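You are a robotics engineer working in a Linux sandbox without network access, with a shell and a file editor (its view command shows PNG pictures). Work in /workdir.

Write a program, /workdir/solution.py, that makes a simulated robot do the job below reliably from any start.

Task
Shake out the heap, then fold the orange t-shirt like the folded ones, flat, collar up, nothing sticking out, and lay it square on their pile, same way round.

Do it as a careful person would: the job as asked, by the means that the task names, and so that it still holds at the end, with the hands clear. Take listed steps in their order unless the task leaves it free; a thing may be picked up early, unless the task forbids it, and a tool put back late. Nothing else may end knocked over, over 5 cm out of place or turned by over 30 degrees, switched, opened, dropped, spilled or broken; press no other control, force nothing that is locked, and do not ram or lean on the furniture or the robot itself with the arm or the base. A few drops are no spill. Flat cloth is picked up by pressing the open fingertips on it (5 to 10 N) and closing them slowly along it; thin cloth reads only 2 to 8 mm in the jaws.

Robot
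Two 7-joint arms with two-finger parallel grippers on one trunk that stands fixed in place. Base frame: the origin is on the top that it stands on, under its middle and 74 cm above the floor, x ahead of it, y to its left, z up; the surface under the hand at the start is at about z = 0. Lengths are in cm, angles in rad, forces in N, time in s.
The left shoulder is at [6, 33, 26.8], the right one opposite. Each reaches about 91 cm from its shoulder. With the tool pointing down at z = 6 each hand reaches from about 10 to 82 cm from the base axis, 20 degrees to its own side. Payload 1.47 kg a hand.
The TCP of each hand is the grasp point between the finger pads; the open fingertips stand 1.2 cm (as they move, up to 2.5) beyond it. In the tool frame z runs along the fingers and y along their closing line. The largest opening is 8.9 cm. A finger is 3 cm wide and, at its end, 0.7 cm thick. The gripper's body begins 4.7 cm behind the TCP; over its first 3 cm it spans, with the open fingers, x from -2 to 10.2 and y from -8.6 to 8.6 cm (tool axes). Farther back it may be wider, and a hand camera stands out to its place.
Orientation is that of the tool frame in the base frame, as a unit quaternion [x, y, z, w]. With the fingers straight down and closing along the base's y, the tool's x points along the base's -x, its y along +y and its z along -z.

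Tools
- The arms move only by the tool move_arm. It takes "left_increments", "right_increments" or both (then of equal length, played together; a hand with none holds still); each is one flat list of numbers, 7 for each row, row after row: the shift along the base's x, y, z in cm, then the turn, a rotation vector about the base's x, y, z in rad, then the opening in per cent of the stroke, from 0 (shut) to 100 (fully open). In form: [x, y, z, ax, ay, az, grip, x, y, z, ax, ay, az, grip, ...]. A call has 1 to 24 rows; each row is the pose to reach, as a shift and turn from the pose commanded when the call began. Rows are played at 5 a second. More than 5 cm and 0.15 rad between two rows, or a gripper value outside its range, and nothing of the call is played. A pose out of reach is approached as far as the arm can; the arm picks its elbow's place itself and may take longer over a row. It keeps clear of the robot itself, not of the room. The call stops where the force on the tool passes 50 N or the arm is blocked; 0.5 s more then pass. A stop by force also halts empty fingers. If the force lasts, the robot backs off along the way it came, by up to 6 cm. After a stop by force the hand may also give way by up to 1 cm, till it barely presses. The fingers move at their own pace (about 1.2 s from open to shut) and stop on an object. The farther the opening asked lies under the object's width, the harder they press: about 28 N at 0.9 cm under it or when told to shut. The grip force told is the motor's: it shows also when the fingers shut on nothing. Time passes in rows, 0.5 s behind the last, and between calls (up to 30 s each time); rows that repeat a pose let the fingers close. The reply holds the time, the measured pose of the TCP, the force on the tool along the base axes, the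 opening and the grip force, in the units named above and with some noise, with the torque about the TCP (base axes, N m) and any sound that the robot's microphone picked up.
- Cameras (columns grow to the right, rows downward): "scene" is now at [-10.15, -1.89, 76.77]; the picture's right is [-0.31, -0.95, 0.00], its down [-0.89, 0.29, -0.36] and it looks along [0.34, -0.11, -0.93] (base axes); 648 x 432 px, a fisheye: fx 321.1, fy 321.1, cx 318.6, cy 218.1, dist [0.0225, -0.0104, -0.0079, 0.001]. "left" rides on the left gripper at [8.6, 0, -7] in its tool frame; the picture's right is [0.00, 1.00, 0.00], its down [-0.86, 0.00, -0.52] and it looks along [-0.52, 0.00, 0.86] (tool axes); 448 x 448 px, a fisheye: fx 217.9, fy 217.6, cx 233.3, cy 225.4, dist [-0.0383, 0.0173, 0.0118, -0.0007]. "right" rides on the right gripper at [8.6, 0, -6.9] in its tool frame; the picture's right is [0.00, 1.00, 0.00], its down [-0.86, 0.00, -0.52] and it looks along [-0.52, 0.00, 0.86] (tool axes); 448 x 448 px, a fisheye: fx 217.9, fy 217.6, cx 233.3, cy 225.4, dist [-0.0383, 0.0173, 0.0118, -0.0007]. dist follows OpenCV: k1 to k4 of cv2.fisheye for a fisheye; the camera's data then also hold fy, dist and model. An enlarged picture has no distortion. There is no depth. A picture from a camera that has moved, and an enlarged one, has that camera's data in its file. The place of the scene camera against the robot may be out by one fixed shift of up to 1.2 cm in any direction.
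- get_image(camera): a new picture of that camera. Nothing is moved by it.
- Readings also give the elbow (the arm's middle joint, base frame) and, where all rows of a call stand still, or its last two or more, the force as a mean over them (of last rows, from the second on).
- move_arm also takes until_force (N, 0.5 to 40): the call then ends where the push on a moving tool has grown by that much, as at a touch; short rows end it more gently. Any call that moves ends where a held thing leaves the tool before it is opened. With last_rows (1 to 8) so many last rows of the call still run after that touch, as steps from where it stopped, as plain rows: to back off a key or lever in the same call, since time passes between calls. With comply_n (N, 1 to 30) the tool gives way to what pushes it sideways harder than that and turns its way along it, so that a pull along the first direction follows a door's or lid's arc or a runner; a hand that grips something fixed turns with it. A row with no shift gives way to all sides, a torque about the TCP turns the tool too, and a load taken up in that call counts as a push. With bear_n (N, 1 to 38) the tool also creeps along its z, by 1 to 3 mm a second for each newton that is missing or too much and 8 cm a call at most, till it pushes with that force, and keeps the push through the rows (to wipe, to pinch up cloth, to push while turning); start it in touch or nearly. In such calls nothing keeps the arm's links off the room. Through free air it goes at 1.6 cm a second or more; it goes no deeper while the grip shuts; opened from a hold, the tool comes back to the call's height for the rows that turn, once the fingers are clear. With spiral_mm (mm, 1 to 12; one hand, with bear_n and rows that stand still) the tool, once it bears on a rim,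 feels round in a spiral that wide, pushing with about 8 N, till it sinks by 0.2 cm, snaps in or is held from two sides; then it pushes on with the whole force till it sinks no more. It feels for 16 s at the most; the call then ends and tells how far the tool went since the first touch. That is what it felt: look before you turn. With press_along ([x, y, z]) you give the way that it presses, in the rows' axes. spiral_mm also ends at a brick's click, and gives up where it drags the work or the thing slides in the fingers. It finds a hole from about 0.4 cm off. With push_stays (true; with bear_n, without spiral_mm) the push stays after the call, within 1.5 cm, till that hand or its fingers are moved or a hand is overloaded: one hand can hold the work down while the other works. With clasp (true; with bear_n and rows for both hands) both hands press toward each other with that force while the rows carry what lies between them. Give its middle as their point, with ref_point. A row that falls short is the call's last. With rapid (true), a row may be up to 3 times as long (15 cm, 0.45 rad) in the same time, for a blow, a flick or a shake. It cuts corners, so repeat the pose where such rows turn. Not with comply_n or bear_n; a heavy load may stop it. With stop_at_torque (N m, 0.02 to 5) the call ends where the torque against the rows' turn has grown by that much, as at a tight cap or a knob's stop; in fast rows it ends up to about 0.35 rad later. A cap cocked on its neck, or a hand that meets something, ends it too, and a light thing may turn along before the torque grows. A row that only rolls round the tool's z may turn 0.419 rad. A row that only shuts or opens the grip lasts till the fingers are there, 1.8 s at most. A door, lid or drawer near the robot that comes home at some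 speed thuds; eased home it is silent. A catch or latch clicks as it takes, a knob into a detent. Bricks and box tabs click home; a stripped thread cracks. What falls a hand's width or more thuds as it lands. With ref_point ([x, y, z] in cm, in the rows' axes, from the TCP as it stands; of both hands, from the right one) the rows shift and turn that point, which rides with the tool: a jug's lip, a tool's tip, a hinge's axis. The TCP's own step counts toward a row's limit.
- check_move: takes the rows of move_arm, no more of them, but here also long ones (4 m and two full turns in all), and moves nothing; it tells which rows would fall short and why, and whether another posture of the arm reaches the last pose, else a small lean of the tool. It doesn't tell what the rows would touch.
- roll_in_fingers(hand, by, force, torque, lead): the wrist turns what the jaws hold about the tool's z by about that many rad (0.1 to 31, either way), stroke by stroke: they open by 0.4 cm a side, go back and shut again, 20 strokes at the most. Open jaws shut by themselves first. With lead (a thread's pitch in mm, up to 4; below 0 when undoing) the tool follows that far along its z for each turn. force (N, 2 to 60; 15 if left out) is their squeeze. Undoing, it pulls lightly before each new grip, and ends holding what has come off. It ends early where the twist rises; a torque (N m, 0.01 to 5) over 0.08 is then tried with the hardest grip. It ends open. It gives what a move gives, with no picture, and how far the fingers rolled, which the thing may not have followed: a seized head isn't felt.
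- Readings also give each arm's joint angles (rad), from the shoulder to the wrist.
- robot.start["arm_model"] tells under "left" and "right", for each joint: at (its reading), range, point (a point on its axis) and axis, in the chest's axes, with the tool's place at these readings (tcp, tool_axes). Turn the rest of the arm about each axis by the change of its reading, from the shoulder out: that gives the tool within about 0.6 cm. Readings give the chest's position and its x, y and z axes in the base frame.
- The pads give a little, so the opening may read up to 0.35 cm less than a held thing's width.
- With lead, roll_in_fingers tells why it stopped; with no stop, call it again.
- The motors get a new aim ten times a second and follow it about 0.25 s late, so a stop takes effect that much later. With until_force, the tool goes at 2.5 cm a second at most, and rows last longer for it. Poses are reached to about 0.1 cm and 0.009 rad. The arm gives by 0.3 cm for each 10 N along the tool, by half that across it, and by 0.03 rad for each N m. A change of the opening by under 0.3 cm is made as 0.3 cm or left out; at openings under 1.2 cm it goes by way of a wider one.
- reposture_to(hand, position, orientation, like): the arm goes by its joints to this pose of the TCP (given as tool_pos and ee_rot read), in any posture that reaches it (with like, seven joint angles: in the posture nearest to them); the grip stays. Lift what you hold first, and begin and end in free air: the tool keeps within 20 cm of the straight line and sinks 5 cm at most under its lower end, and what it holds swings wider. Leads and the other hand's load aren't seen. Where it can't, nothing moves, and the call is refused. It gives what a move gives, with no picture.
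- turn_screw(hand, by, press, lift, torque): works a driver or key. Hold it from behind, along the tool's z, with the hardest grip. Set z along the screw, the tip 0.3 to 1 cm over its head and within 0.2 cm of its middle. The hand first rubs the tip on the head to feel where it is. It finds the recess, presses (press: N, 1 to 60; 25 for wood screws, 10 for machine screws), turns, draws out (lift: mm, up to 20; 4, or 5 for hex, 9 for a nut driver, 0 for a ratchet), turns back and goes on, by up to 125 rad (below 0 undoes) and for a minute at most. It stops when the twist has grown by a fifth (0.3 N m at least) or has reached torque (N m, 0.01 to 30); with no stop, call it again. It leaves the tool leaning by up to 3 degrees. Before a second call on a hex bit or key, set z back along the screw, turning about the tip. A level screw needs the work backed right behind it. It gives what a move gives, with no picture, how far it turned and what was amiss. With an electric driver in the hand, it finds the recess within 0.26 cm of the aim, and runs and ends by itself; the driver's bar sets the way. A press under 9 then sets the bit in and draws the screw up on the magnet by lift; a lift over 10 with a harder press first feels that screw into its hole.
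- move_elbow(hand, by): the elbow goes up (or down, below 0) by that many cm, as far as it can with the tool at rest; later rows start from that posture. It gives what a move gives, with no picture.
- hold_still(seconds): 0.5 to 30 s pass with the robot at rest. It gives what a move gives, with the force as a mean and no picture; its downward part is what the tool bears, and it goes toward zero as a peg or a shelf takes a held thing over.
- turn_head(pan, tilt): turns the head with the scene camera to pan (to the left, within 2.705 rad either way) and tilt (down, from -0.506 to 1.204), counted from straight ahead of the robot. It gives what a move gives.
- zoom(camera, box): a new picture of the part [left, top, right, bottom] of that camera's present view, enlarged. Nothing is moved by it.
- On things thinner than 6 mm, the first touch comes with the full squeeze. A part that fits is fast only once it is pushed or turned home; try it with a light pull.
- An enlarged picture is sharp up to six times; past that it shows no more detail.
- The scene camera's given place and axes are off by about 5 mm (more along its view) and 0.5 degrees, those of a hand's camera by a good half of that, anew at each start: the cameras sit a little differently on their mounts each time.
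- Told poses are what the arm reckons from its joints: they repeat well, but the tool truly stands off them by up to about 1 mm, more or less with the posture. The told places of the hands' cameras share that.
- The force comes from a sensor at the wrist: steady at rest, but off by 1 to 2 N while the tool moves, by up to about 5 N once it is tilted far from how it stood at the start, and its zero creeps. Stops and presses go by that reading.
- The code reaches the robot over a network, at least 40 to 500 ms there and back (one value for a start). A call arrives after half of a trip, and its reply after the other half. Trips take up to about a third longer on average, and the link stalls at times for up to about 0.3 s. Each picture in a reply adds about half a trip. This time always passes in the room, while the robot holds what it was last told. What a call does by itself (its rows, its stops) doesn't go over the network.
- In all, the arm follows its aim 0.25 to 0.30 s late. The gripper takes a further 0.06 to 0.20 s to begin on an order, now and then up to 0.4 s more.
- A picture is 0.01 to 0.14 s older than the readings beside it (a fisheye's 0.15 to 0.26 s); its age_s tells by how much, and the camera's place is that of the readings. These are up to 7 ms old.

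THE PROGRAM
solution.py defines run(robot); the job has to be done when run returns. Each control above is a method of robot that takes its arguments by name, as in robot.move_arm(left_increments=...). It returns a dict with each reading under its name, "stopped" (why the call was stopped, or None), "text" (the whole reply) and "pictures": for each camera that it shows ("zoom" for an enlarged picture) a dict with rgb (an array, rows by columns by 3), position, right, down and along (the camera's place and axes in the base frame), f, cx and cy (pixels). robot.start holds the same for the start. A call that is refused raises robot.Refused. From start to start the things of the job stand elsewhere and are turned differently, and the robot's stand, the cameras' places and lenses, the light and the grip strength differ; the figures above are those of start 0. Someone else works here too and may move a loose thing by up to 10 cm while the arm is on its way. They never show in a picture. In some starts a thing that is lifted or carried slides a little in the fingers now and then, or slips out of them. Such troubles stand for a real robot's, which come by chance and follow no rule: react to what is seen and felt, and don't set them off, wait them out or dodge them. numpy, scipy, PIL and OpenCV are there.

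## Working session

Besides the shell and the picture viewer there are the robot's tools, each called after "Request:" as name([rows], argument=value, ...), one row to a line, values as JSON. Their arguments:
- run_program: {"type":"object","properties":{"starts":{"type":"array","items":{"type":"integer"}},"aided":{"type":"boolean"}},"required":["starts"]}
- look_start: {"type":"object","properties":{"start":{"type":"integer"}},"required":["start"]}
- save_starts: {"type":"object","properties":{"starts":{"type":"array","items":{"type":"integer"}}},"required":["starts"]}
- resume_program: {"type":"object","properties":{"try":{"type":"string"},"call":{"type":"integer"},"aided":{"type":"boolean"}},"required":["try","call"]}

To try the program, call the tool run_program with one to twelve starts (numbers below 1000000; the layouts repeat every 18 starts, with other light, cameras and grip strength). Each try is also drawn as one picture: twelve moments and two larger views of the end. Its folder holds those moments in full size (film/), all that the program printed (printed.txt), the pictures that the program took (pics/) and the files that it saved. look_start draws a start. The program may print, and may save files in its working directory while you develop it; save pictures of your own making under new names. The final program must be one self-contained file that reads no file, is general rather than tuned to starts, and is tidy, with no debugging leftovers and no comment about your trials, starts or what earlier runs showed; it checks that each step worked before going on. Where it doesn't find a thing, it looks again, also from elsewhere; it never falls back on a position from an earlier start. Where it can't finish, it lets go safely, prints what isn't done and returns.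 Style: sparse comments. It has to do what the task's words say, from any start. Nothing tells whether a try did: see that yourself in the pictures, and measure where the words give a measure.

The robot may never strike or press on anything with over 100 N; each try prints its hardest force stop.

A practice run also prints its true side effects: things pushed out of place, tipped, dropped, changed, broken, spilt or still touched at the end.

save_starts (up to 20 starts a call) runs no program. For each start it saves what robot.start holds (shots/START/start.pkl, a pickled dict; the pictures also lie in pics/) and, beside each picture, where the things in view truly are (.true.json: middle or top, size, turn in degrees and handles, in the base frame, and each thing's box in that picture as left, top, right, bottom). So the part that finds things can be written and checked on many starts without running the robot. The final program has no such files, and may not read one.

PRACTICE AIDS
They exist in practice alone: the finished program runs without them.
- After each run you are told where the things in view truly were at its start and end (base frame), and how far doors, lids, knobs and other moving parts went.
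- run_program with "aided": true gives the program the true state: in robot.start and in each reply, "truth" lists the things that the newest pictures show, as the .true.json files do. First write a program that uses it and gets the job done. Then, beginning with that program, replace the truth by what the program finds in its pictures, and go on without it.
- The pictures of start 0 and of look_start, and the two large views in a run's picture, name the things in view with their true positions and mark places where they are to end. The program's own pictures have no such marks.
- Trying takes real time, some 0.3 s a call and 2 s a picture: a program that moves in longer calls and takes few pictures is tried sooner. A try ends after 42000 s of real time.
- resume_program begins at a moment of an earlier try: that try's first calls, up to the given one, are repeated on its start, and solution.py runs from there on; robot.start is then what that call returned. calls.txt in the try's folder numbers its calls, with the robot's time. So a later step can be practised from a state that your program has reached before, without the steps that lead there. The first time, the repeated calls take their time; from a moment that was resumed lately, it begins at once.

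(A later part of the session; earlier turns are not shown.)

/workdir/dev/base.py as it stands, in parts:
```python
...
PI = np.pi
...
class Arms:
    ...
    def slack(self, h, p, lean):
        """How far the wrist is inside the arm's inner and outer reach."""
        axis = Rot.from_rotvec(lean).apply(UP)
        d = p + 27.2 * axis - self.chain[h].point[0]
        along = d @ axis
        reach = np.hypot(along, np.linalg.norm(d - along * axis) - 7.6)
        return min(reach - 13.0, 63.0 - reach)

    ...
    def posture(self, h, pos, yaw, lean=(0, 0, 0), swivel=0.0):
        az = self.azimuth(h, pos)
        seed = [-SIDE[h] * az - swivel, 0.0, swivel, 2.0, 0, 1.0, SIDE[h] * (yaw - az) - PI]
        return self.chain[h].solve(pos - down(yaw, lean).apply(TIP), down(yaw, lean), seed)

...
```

```bash
cd /workdir; grep -E "^lean|^box" /tmp/dry_start3/log.txt | cut -c1-200; grep -n "0.35" dev/exp1.py; python3 - <<'EOF'
import sys,pickle; sys.path.insert(0,'dev')
import base; from base import *
base.MODEL=lambda r:r.start['arm_model']
class R: start=pickle.load(open('shots/0/start.pkl','rb'))
A=Arms(R)
for p,l in (((46.7,22.4,27),(0.35,0,0)),((37,32.3,5),(0.35,0,0)),((60,13,0),(0,0,0)),((60,13,10),(0,-.2,0)),((22,-22,0),(0,0,0)),((20,-22,0),(0,0,0))):
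    p=np.array(p,float); q,e=A.posture('right',p,-PI,l); print(p,A.slack('right',p,l).round(1),q.round(2),round(e,2))
EOF
```

```text
lean {'left': array([ 5.78378752e-18, -5.55081380e-16,  0.00000000e+00]), 'right': array([ 0.00208383, -0.19998914,  0.        ])}
lean {'right': array([ 2.98789909e-18, -5.55103470e-16,  0.00000000e+00]), 'left': array([ 0.00161476, -0.29999565,  0.        ])}
lean {'left': array([ 5.54960807e-16, -1.29341865e-17,  0.00000000e+00]), 'right': array([-5.54960807e-16,  1.29341865e-17,  0.00000000e+00])}
box [34.72354126 -2.79492188] 50.42996520996094 56.01510009765625 0.01574687205147507
lean {'right': array([3.82607053e-16, 4.02194771e-16, 0.00000000e+00])}
box [34.72354126 -2.79492188] 50.42996520996094 56.01510009765625 0.01574687205147507
lean {'left': array([5.55042689e-16, 8.74090870e-18, 0.00000000e+00]), 'right': array([ 0.0499938 ,  0.00078731, -0.        ])}
78:        lean = {'left': PLUMB, 'right': vec(v * 0.35, 0)}
[46.7 22.4 27. ] 3.9 [0.86 0.52 0.   1.25 0.25 1.12 0.78] 0.02
[37.  32.3  5. ] 6.2 [1.09 0.81 0.   1.41 0.27 0.62 0.89] 0.0
[60. 13.  0.] -0.3 [ 0.71  1.15  0.    0.84 -0.    1.15  0.71] 0.01
[60. 13. 10.] 3.0 [ 0.75  0.82  0.    1.18 -0.16  1.    0.83] 0.0
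[ 22. -22.   0.] -1.2 [ 0.6  -0.54  0.    3.12 -0.    0.46  0.6 ] 6.51
[ 20. -22.   0.] -2.8 [ 0.67 -0.74  0.    3.12  0.    0.59  0.67] 10.97
```

Request:
run_program(starts=[3,5,2,12,13,15,9,1,4,6,10,28], aided=true)

```text
start 3: the program ran to its end; ended at 104 s after 59 calls; force stops 0; side effects: none; picture: runs/007_start3/film.png
truly, at the start (base frame, cm): orange t-shirt middle [37.1, -2.2, 0.2], its own corners (two of the hem, then the upper outer ends) [[63.2, 15.8, 0.2], [62.9, -20.7, 0.3], [24.2, -29.5, 0.3], [24.7, 25.4, 0.3]], the middle of its top edge [14.7, -2.0, 0.2], 100% lying open; folded orange t-shirt middle [46.5, 38.9, 3.1], turned 80.0 degrees; folded orange t-shirt middle [45.7, 40.5, 1.0], turned 77.0 degrees
truly, at the end (base frame, cm): orange t-shirt middle [50.3, 31.0, 4.3], its own corners (two of the hem, then the upper outer ends) [[57.4, 12.8, 2.8], [50.7, 13.6, 1.5], [51.7, 35.4, 7.7], [49.5, 35.2, 5.5]], the middle of its top edge [38.3, 42.3, 4.5], 39% lying open; folded orange t-shirt middle [46.5, 38.9, 3.1], turned 80.0 degrees; folded orange t-shirt middle [45.7, 40.5, 1.0], turned 77.0 degrees

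start 5: the program ran to its end; ended at 103 s after 59 calls; force stops 0; side effects: none; picture: runs/007_start5/film.png
truly, at the start (base frame, cm): orange t-shirt middle [35.3, -2.4, 0.2], its own corners (two of the hem, then the upper outer ends) [[61.1, 16.0, 0.2], [61.4, -20.5, 0.3], [22.8, -29.9, 0.3], [22.4, 24.9, 0.3]], the middle of its top edge [12.9, -2.6, 0.2], 100% lying open; folded orange t-shirt middle [47.3, 39.7, 3.1], turned 93.0 degrees; folded orange t-shirt middle [46.2, 40.2, 1.0], turned 91.0 degrees
truly, at the end (base frame, cm): orange t-shirt middle [51.4, 16.6, 2.7], its own corners (two of the hem, then the upper outer ends) [[55.0, 8.1, 4.6], [47.2, 16.0, 5.0], [48.9, 19.8, 2.1], [51.2, 9.2, 2.1]], the middle of its top edge [46.1, 15.3, 3.6], 17% lying open; folded orange t-shirt middle [47.3, 39.7, 3.1], turned 93.0 degrees

start 2: the program ran to its end; ended at 115 s after 59 calls; force stops 0; side effects: none; picture: runs/007_start2/film.png
truly, at the start (base frame, cm): orange t-shirt middle [37.4, -2.9, 0.2], its own corners (two of the hem, then the upper outer ends) [[64.1, 14.2, 0.2], [62.5, -22.2, 0.2], [23.5, -29.7, 0.3], [25.9, 25.1, 0.3]], the middle of its top edge [15.0, -1.9, 0.2], 100% lying open; folded orange t-shirt middle [43.9, 39.9, 3.1], turned 76.0 degrees; folded orange t-shirt middle [43.1, 41.2, 1.0], turned 74.0 degrees
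truly, at the end (base frame, cm): orange t-shirt middle [46.9, 32.1, 4.2], its own corners (two of the hem, then the upper outer ends) [[45.0, 47.3, 4.3], [60.4, 45.5, 0.1], [45.5, 32.1, 7.3], [47.7, 22.9, 3.0]], the middle of its top edge [50.2, 19.0, 2.9], 30% lying open; folded orange t-shirt middle [43.9, 39.9, 3.1], turned 76.0 degrees; folded orange t-shirt middle [43.1, 41.2, 1.0], turned 74.0 degrees

start 12: the program ran to its end; ended at 102 s after 51 calls; force stops 0; side effects: none; picture: runs/007_start12/film.png
truly, at the start (base frame, cm): orange t-shirt middle [36.5, -2.5, 0.2], its own corners (two of the hem, then the upper outer ends) [[61.8, 16.6, 0.2], [63.1, -19.9, 0.3], [24.8, -30.4, 0.3], [22.9, 24.4, 0.3]], the middle of its top edge [14.1, -3.3, 0.2], 100% lying open; folded orange t-shirt middle [46.7, 37.0, 3.1], turned 89.0 degrees; folded orange t-shirt middle [45.7, 37.9, 1.0], turned 87.0 degrees
truly, at the end (base frame, cm): orange t-shirt middle [48.1, 35.2, 6.4], its own corners (two of the hem, then the upper outer ends) [[44.6, 24.9, 0.7], [49.0, 25.9, 4.0], [51.7, 40.3, 5.6], [49.4, 32.4, 8.2]], the middle of its top edge [41.7, 36.1, 4.6], 18% lying open; folded orange t-shirt middle [46.7, 37.0, 3.1], turned 89.0 degrees; folded orange t-shirt middle [45.7, 37.9, 1.0], turned 87.0 degrees

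start 13: the program ran to its end; ended at 87 s after 51 calls; force stops 0; side effects: none; picture: runs/007_start13/film.png
truly, at the start (base frame, cm): orange t-shirt middle [35.8, -4.7, 0.2], its own corners (two of the hem, then the upper outer ends) [[62.8, 12.0, 0.2], [60.6, -24.5, 0.3], [21.4, -31.3, 0.3], [24.8, 23.5, 0.3]], the middle of its top edge [13.4, -3.3, 0.2], 100% lying open; folded orange t-shirt middle [46.6, 39.8, 3.1], turned 83.0 degrees; folded orange t-shirt middle [45.8, 41.3, 1.0], turned 80.0 degrees
truly, at the end (base frame, cm): orange t-shirt middle [48.6, 38.1, 6.5], its own corners (two of the hem, then the upper outer ends) [[43.8, 43.1, 4.3], [45.5, 42.7, 4.3], [49.9, 43.5, 6.9], [50.1, 43.8, 7.8]], the middle of its top edge [37.9, 41.5, 5.9], 20% lying open; folded orange t-shirt middle [46.6, 39.8, 3.1], turned 83.0 degrees; folded orange t-shirt middle [45.8, 41.3, 1.0], turned 80.0 degrees

start 15: the program ran to its end; ended at 89 s after 51 calls; force stops 0; side effects: none; picture: runs/007_start15/film.png
truly, at the start (base frame, cm): orange t-shirt middle [35.4, -2.7, 0.2], its own corners (two of the hem, then the upper outer ends) [[61.3, 15.6, 0.2], [61.5, -20.8, 0.3], [22.8, -30.2, 0.3], [22.6, 24.7, 0.3]], the middle of its top edge [13.0, -2.8, 0.2], 100% lying open; folded orange t-shirt middle [47.0, 37.6, 3.1], turned 98.0 degrees; folded orange t-shirt middle [45.6, 37.6, 1.0], turned 95.0 degrees
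truly, at the end (base frame, cm): orange t-shirt middle [48.4, 36.9, 6.2], its own corners (two of the hem, then the upper outer ends) [[46.5, 23.6, 3.1], [47.5, 26.5, 2.7], [49.7, 45.7, 6.0], [50.3, 33.5, 7.0]], the middle of its top edge [41.1, 37.9, 4.5], 20% lying open; folded orange t-shirt middle [47.0, 37.6, 3.1], turned 98.0 degrees; folded orange t-shirt middle [45.6, 37.6, 1.0], turned 95.0 degrees

start 9: the program ran to its end; ended at 102 s after 58 calls; force stops 0; side effects: none; picture: runs/007_start9/film.png
truly, at the start (base frame, cm): orange t-shirt middle [36.0, -4.8, 0.2], its own corners (two of the hem, then the upper outer ends) [[63.0, 11.9, 0.2], [60.9, -24.5, 0.3], [21.7, -31.4, 0.3], [24.9, 23.4, 0.3]], the middle of its top edge [13.6, -3.5, 0.2], 100% lying open; folded orange t-shirt middle [46.0, 38.7, 3.1], turned 73.0 degrees; folded orange t-shirt middle [45.3, 39.8, 1.0], turned 71.0 degrees
truly, at the end (base frame, cm): orange t-shirt middle [49.7, 21.0, 3.2], its own corners (two of the hem, then the upper outer ends) [[38.9, 12.1, 1.7], [40.6, 26.4, 0.2], [49.9, 25.8, 2.1], [52.5, 17.9, 0.5]], the middle of its top edge [45.1, 21.8, 2.7], 23% lying open; folded orange t-shirt middle [46.0, 38.7, 3.1], turned 73.0 degrees; folded orange t-shirt middle [45.3, 39.8, 1.0], turned 71.0 degrees

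start 1: the program ran to its end; ended at 101 s after 39 calls; force stops 0; side effects: none; picture: runs/007_start1/film.png
truly, at the start (base frame, cm): orange t-shirt middle [35.2, -22.9, 3.5], its own corners (two of the hem, then the upper outer ends) [[43.3, -23.4, 0.2], [35.4, -25.4, 0.2], [33.5, -13.2, 0.1], [41.2, -30.3, 0.4]], the middle of its top edge [27.3, -17.4, 0.1], 17% lying open; folded orange t-shirt middle [42.8, 39.5, 3.1], turned 87.0 degrees; folded orange t-shirt middle [42.0, 40.6, 1.0], turned 84.0 degrees
truly, at the end (base frame, cm): orange t-shirt middle [50.5, -23.5, 0.8], its own corners (two of the hem, then the upper outer ends) [[40.8, -40.5, 0.2], [28.5, -9.3, 0.1], [60.6, 0.4, 0.4], [60.1, -44.9, 1.9]], the middle of its top edge [53.3, -21.9, 0.6], 66% lying open; folded orange t-shirt middle [42.8, 39.5, 3.1], turned 87.0 degrees; folded orange t-shirt middle [42.0, 40.6, 1.0], turned 84.0 degrees

start 4: the program ran to its end; ended at 93 s after 39 calls; force stops 0; side effects: none; picture: runs/007_start4/film.png
truly, at the start (base frame, cm): orange t-shirt middle [30.2, -17.9, 3.5], its own corners (two of the hem, then the upper outer ends) [[38.3, -18.4, 0.2], [30.4, -20.3, 0.2], [28.5, -8.2, 0.1], [36.2, -25.3, 0.4]], the middle of its top edge [22.3, -12.4, 0.1], 17% lying open; folded orange t-shirt middle [37.2, 43.6, 3.1], turned 89.0 degrees; folded orange t-shirt middle [36.3, 44.5, 1.0], turned 86.0 degrees
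truly, at the end (base frame, cm): orange t-shirt middle [43.1, -18.4, 0.9], its own corners (two of the hem, then the upper outer ends) [[27.4, -38.4, 0.1], [32.2, -4.2, 0.1], [54.2, 5.9, 1.1], [53.0, -40.6, 1.3]], the middle of its top edge [50.4, -14.8, 0.2], 64% lying open; folded orange t-shirt middle [37.2, 43.6, 3.1], turned 89.0 degrees; folded orange t-shirt middle [36.3, 44.5, 1.0], turned 86.0 degrees

start 6: the program ran to its end; ended at 72 s after 37 calls; force stops 0; side effects: none; picture: runs/007_start6/film.png
truly, at the start (base frame, cm): orange t-shirt middle [40.2, -32.8, 3.5], its own corners (two of the hem, then the upper outer ends) [[48.3, -33.4, 0.2], [40.4, -35.3, 0.2], [38.5, -23.2, 0.1], [46.2, -40.3, 0.4]], the middle of its top edge [32.3, -27.4, 0.1], 17% lying open; folded orange t-shirt middle [46.7, 29.1, 3.1], turned 93.0 degrees; folded orange t-shirt middle [45.6, 29.7, 1.0], turned 90.0 degrees
truly, at the end (base frame, cm): orange t-shirt middle [56.0, -38.4, 0.7], its own corners (two of the hem, then the upper outer ends) [[51.5, -31.9, 0.2], [67.6, -10.4, -0.4], [35.1, -27.0, 1.7], [63.7, -57.6, 2.6]], the middle of its top edge [44.4, -53.1, 0.2], 61% lying open; folded orange t-shirt middle [46.7, 29.1, 3.1], turned 93.0 degrees; folded orange t-shirt middle [45.6, 29.7, 1.0], turned 90.0 degrees

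start 10: the program ran to its end; ended at 81 s after 39 calls; force stops 0; side effects: none; picture: runs/007_start10/film.png
truly, at the start (base frame, cm): orange t-shirt middle [36.8, -26.2, 3.5], its own corners (two of the hem, then the upper outer ends) [[28.7, -25.6, 0.2], [36.6, -23.7, 0.2], [38.4, -35.8, 0.1], [30.8, -18.8, 0.4]], the middle of its top edge [44.7, -31.6, 0.1], 16% lying open; folded orange t-shirt middle [39.2, 34.9, 3.1], turned 87.0 degrees; folded orange t-shirt middle [38.3, 36.0, 1.0], turned 85.0 degrees
truly, at the end (base frame, cm): orange t-shirt middle [51.9, -25.8, 1.2], its own corners (two of the hem, then the upper outer ends) [[56.6, -4.6, 1.0], [34.4, -20.7, 0.9], [58.5, -49.0, 1.8], [59.6, -6.9, 1.0]], the middle of its top edge [61.8, -31.4, -2.1], 47% lying open; folded orange t-shirt middle [39.2, 34.9, 3.1], turned 87.0 degrees; folded orange t-shirt middle [38.3, 36.0, 1.0], turned 85.0 degrees

start 28: the program ran to its end; ended at 72 s after 39 calls; force stops 0; side effects: none; picture: runs/007_start28/film.png
truly, at the start (base frame, cm): orange t-shirt middle [36.8, -26.2, 3.5], its own corners (two of the hem, then the upper outer ends) [[28.7, -25.6, 0.2], [36.6, -23.7, 0.2], [38.4, -35.8, 0.1], [30.8, -18.8, 0.4]], the middle of its top edge [44.7, -31.6, 0.1], 16% lying open; folded orange t-shirt middle [39.2, 34.9, 3.1], turned 87.0 degrees; folded orange t-shirt middle [38.3, 36.0, 1.0], turned 85.0 degrees
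truly, at the end (base frame, cm): orange t-shirt middle [51.6, -31.9, 1.0], its own corners (two of the hem, then the upper outer ends) [[34.0, -21.8, 0.6], [55.4, -6.2, 1.0], [37.0, -24.8, 1.3], [58.3, -44.3, 2.6]], the middle of its top edge [52.1, -48.3, 0.2], 43% lying open; folded orange t-shirt middle [39.2, 34.9, 3.1], turned 87.0 degrees; folded orange t-shirt middle [38.3, 36.0, 1.0], turned 85.0 degrees
```

```bash
cd /workdir; ls runs | tail -13; cat > dev/sheet.py <<'EOF'
"""sheet.py ROUND starts(comma) pattern [cols] [width]: contact sheet into pics/m.png"""
import sys,glob,cv2,numpy as np,os
rnd,starts,pat=sys.argv[1:4]; cols=int(sys.argv[4]) if len(sys.argv)>4 else 0; W=int(sys.argv[5]) if len(sys.argv)>5 else 380
rows=[]
for s in starts.split(','):
    fs=[f for p in pat.split(',') for f in sorted(glob.glob(f'/workdir/runs/{int(rnd):03d}_*start{s}/{p}')) if '/000_' not in f]
    r=[]
    for f in fs:
        im=cv2.imread(f); im=cv2.resize(im,(W,int(im.shape[0]*W/im.shape[1])),interpolation=cv2.INTER_AREA)
        cv2.putText(im,f'{s} {os.path.basename(f)[:-4]}',(4,14),0,0.45,(255,255,0),1); r.append(im)
    rows.append(r)
if cols:
    a=sum(rows,[]); rows=[a[i:i+cols] for i in range(0,len(a),cols)]
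n=max(map(len,rows)); out=[]
for r in rows:
    if not r: continue
    H=max(i.shape[0] for i in r); o=np.zeros((H,n*W,3),np.uint8)
    for j,i in enumerate(r): o[:i.shape[0],j*W:(j+1)*W]=i
    out.append(o)
cv2.imwrite('/workdir/pics/m.png',np.vstack(out))
EOF
```

```text
006_start9
007_start1
007_start10
007_start12
007_start13
007_start15
007_start2
007_start28
007_start3
007_start4
007_start5
007_start6
007_start9
```

```bash
cd /workdir; python3 - <<'EOF'
s=open('dev/sheet.py').read()
s=s.replace("im=cv2.imread(f); ","im=cv2.imread(f)\n        if os.environ.get('CROP') and 'look' in f:\n            a=[int(v) for v in os.environ['CROP'].split(',')]; im=im[a[0]:a[1],a[2]:a[3]]\n        ")
open('dev/sheet.py','w').write(s)
EOF
CROP=30,380,70,390 python3 dev/sheet.py 7 3,5,2,12,13,15,9 'look0[2-9]*' 7 270; for s in 3 5 2 12 13 15 9 1 4 6 10 28; do grep '^#' runs/007_start$s/log.txt | tail -1 | cut -c1-50; done | paste - - -; cut -c1-215 runs/007_start5/log.txt | grep -v get_image | grep -v '^look\|^lean' | sed 's/F\[[-0-9]*, [-0-9]*, /F[/g; s/:move_arm//; s/, /,/g'
```

```text
#59 flat:zoom t=104.1 (+0.0, real 3/4245) 	#59 flat:zoom t=102.4 (+0.0, real 2/4548) 	#59 flat:zoom t=114.5 (+0.0, real 4/4481) 
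#51 flat:zoom t=101.3 (+0.0, real 3/4284) 	#51 flat:zoom t=86.4 (+0.0, real 3/3722) 	#51 flat:zoom t=88.5 (+0.0, real 2/4423) 
#58 flat:zoom t=101.8 (+0.0, real 4/4017) 	#39 look:zoom t=100.0 (+0.0, real 3/4226) 	#39 look:zoom t=92.5 (+0.0, real 3/4449) 
#37 look:zoom t=71.5 (+0.0, real 2/3149) 	#39 look:zoom t=81.2 (+0.0, real 3/3980) 	#39 look:zoom t=72.2 (+0.0, real 2/3530) 
#1 reposture:reposture_to t=3.0 (+3.0,real 14/14) | l [29.0,46.0,30.4] F[0] o8.87 g0 j3=-0.0 | r [43.8,-15.0,24.6] F[0] o8.87 g0 j3=-0.9 
#2 reposture:reposture_to t=6.0 (+3.0,real 14/28) | l [29.0,46.0,30.5] F[0] o8.87 g0 j3=-0.0 | r [29.0,-46.0,30.5] F[0] o8.87 g0 j3=-0.0 
#3 begin:turn_head t=7.3 (+1.3,real 7/35) | l [29.0,46.0,30.5] F[0] o8.87 g0 j3=-0.0 | r [29.0,-46.0,30.5] F[0] o8.87 g0 j3=-0.0 
table 66.98076152304611 66.84879362585568 -58.62859387274154
#5 look:zoom t=7.3 (+0.0,real 5/43) 
fit [61.99648984 -2.56666818] 3.138606901593882 0.21397633716759537
#6 approach t=10.2 (+2.9,real 11/54) | l [28.9,20.6,12.5] F[0] o3.13 g0 j3=0.7 | r [59.1,13.7,12.3] F[-1] o3.13 g0 j3=0.6 
offset left [-0.4 -0.4] 0.95
offset right [-1.   0.2] 0.96
#9 approach t=12.1 (+1.9,real 31/91) | l [28.6,20.3,3.5] F[0] o3.13 g0 j3=0.9 | r [58.3,13.9,3.7] F[0] o3.13 g0 j3=0.6 
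#10 pinch t=18.7 (+6.6,real 438/529) | l [28.7,20.2,2.8] F[5] o0.35 g10 j3=0.9 | r [58.6,14.0,2.8] F[7] o0.43 g6 j3=0.6 
#12 turn_over t=22.5 (+3.8,real 222/760) | l [28.6,-2.0,3.4] F[1] o0.35 g10 j3=2.2 | r [58.5,5.4,3.3] F[4] o0.49 g6 j3=0.6 
#14 turn_over t=24.9 (+2.4,real 103/871) | l [28.5,-6.0,7.3] F[0] o3.04 g0 j3=2.1 | r [58.4,1.3,7.1] F[0] o3.07 g0 j3=0.7 
#15 park t=28.0 (+3.1,real 18/890) | l [29.0,46.0,30.5] F[0] o4.52 g0 j3=2.5 | r [29.0,-45.9,30.4] F[0] o4.41 g0 j3=0.1 
#16 look:zoom t=28.0 (+0.0,real 2/892) 
fit [61.59810763 -1.27866513] 3.1334683917833406 0.19939413694062066 [(2,np.float64(-18.1),np.float64(7.7)),(15,np.float64(-18.3),np.float64(8.8)),(30,np.float64(-24.0),np.float64(8.8)),(45,np.float64(-19.
#17 approach t=30.9 (+2.9,real 12/904) | l [58.4,-17.5,12.6] F[0] o3.07 g0 j3=1.0 | r [28.3,-24.2,12.6] F[0] o3.07 g0 j3=0.7 
offset right [0.6 0.4] 0.97
offset left [0.2 0.2] 0.99
#20 approach t=32.7 (+1.8,real 12/921) | l [58.6,-17.4,3.7] F[0] o3.07 g0 j3=0.9 | r [28.9,-23.8,3.4] F[0] o3.07 g0 j3=0.8 
#21 pinch t=39.3 (+6.6,real 358/1278) | l [59.0,-17.4,3.0] F[6] o0.41 g9 j3=0.9 | r [29.1,-23.7,2.7] F[6] o0.35 g6 j3=0.9 
#23 turn_over t=42.7 (+3.4,real 175/1463) | l [58.9,-8.5,3.4] F[3] o0.43 g9 j3=0.9 | r [29.2,-0.8,3.5] F[3] o0.35 g6 j3=2.1 
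#25 turn_over t=45.1 (+2.4,real 130/1602) | l [58.9,-4.3,7.2] F[0] o3.13 g0 j3=1.0 | r [29.2,3.0,7.3] F[0] o3.07 g0 j3=2.0 
#26 park t=48.5 (+3.4,real 28/1630) | l [29.2,45.9,30.5] F[0] o4.44 g0 j3=2.4 | r [28.9,-46.0,30.5] F[0] o4.41 g0 j3=-0.1 
#27 look:zoom t=48.5 (+0.0,real 3/1633) 
fit [62.6324672  -1.52533482] 3.1560956471442747 0.4137444618929408 [(2,np.float64(-8.9),np.float64(9.8)),(15,np.float64(-9.8),np.float64(10.2)),(30,np.float64(-9.9),np.float64(9.8)),(45,np.float64(-9.4),
#28 approach t=52.0 (+3.5,real 15/1648) | l [15.0,6.1,12.6] F[0] o4.44 g0 j3=3.1 | r [15.4,-10.5,12.5] F[0] o4.41 g0 j3=1.0 
offset left [0.4 0. ] 0.96
offset right [ 0.2 -0.2] 0.95
#31 approach t=54.4 (+2.4,real 16/1670) | l [15.5,6.1,4.3] F[0] o4.44 g0 j3=2.9 | r [15.6,-10.8,4.3] F[0] o4.41 g0 j3=0.5 
#32 pinch t=58.6 (+4.2,real 374/2044) | l [15.7,5.7,3.0] F[7] o0.35 g28 j3=2.8 | r [15.7,-10.3,3.0] F[7] o0.41 g28 j3=0.5 
#34 turn_over t=63.4 (+4.8,real 520/2581) | l [56.7,6.5,4.4] F[2] o0.35 g28 j3=2.5 | r [56.8,-9.8,4.4] F[2] o0.41 g28 j3=0.2 
#36 turn_over t=66.0 (+2.6,real 226/2817) | l [60.7,6.5,8.3] F[0] o4.35 g0 j3=2.5 | r [60.8,-9.8,8.4] F[-1] o4.41 g0 j3=0.1 
#37 park t=67.8 (+1.8,real 84/2901) | l [29.0,46.0,30.5] F[0] o4.35 g0 j3=2.5 | r [29.0,-45.9,30.5] F[0] o4.41 g0 j3=-0.3 
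#38 look:zoom t=67.8 (+0.0,real 4/2904) 
box [50.7 -1.9] 25.0 20.6 0.0
#39 approach t=70.2 (+2.4,real 10/2915) | l [29.0,46.1,30.4] F[0] o4.35 g0 j3=2.5 | r [50.6,-1.9,12.5] F[0] o8.87 g0 j3=-0.0 
#40 approach t=71.3 (+1.1,real 21/2936) | l [29.0,46.0,30.4] F[0] o4.35 g0 j3=2.5 | r [50.8,-1.9,4.8] F[1] o8.87 g0 j3=-0.1 
#41 pinch t=73.5 (+2.2,real 158/3095) | l [29.0,46.0,30.4] F[0] o4.35 g0 j3=2.5 | r [50.8,-2.0,3.0] F[0] o8.87 g0 j3=-0.1 
#42 flat t=76.7 (+3.2,real 222/3317) | l [29.0,46.0,30.4] F[0] o4.35 g0 j3=2.5 | r [48.8,-2.0,2.0] F[4] o8.96 g1 j3=-0.3 
#43 flat t=79.8 (+3.1,real 186/3503) | l [29.0,46.0,30.4] F[0] o4.35 g0 j3=2.5 | r [46.9,-1.8,2.0] F[5] o8.93 g0 j3=-0.6 
#44 park t=81.5 (+1.7,real 47/3550) | l [29.0,46.0,30.4] F[0] o4.35 g0 j3=2.5 | r [28.8,-46.2,30.1] F[0] o4.41 g0 j3=-0.7 
#45 look:zoom t=81.5 (+0.0,real 2/3552) 
box [49.61003418 -2.78131714] 25.8 21.011764526367188 0.4899573252342544
#46 approach t=84.4 (+2.9,real 8/3561) | l [36.9,-0.5,12.5] F[0] o5.16 g0 j3=2.8 | r [45.0,-15.4,12.5] F[0] o5.39 g0 j3=-1.8 
offset left [-0.4  0.4] 0.92
offset right [-0.4  0.2] 0.92
#49 approach t=86.1 (+1.7,real 36/3603) | l [36.6,-0.1,5.1] F[0] o5.16 g0 j3=2.6 | r [44.5,-15.2,5.4] F[0] o5.39 g0 j3=-2.0 
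#50 pinch t=93.5 (+7.4,real 697/4299) | l [36.8,-0.2,3.2] F[8] o0.67 g18 j3=2.6 | r [44.1,-14.3,3.2] F[7] o0.52 g8 j3=-2.1 
#52 flat t=95.9 (+2.4,real 99/4407) | l [48.9,6.6,28.8] F[0] o0.61 g16 j3=2.3 | r [56.2,-7.7,28.7] F[0] o0.49 g6 j3=-2.0 
#54 flat:zoom t=95.9 (+0.0,real 6/4418) 
#55 flat t=98.7 (+2.8,real 71/4488) | l [50.4,23.8,29.2] F[0] o0.61 g16 j3=2.2 | r [55.4,7.9,29.0] F[0] o0.49 g6 j3=-1.6 right hand out of reach,approached as far as the arm can: row 5 (r
#57 flat t=100.7 (+2.0,real 31/4525) | l [50.5,23.8,31.1] F[0] o5.28 g0 j3=2.2 | r [55.5,7.7,29.6] F[0] o5.31 g0 j3=-1.6 right hand out of reach,approached as far as the arm can: row 2 (ro
#58 park t=102.4 (+1.7,real 21/4545) | l [50.4,23.8,43.2] F[0] o5.28 g0 j3=2.1 | r [54.5,6.7,34.0] F[0] o5.31 g0 j3=-1.6 right hand out of reach,approached as far as the arm can: row 1 (ro
#59 flat:zoom t=102.4 (+0.0,real 2/4548) 
```

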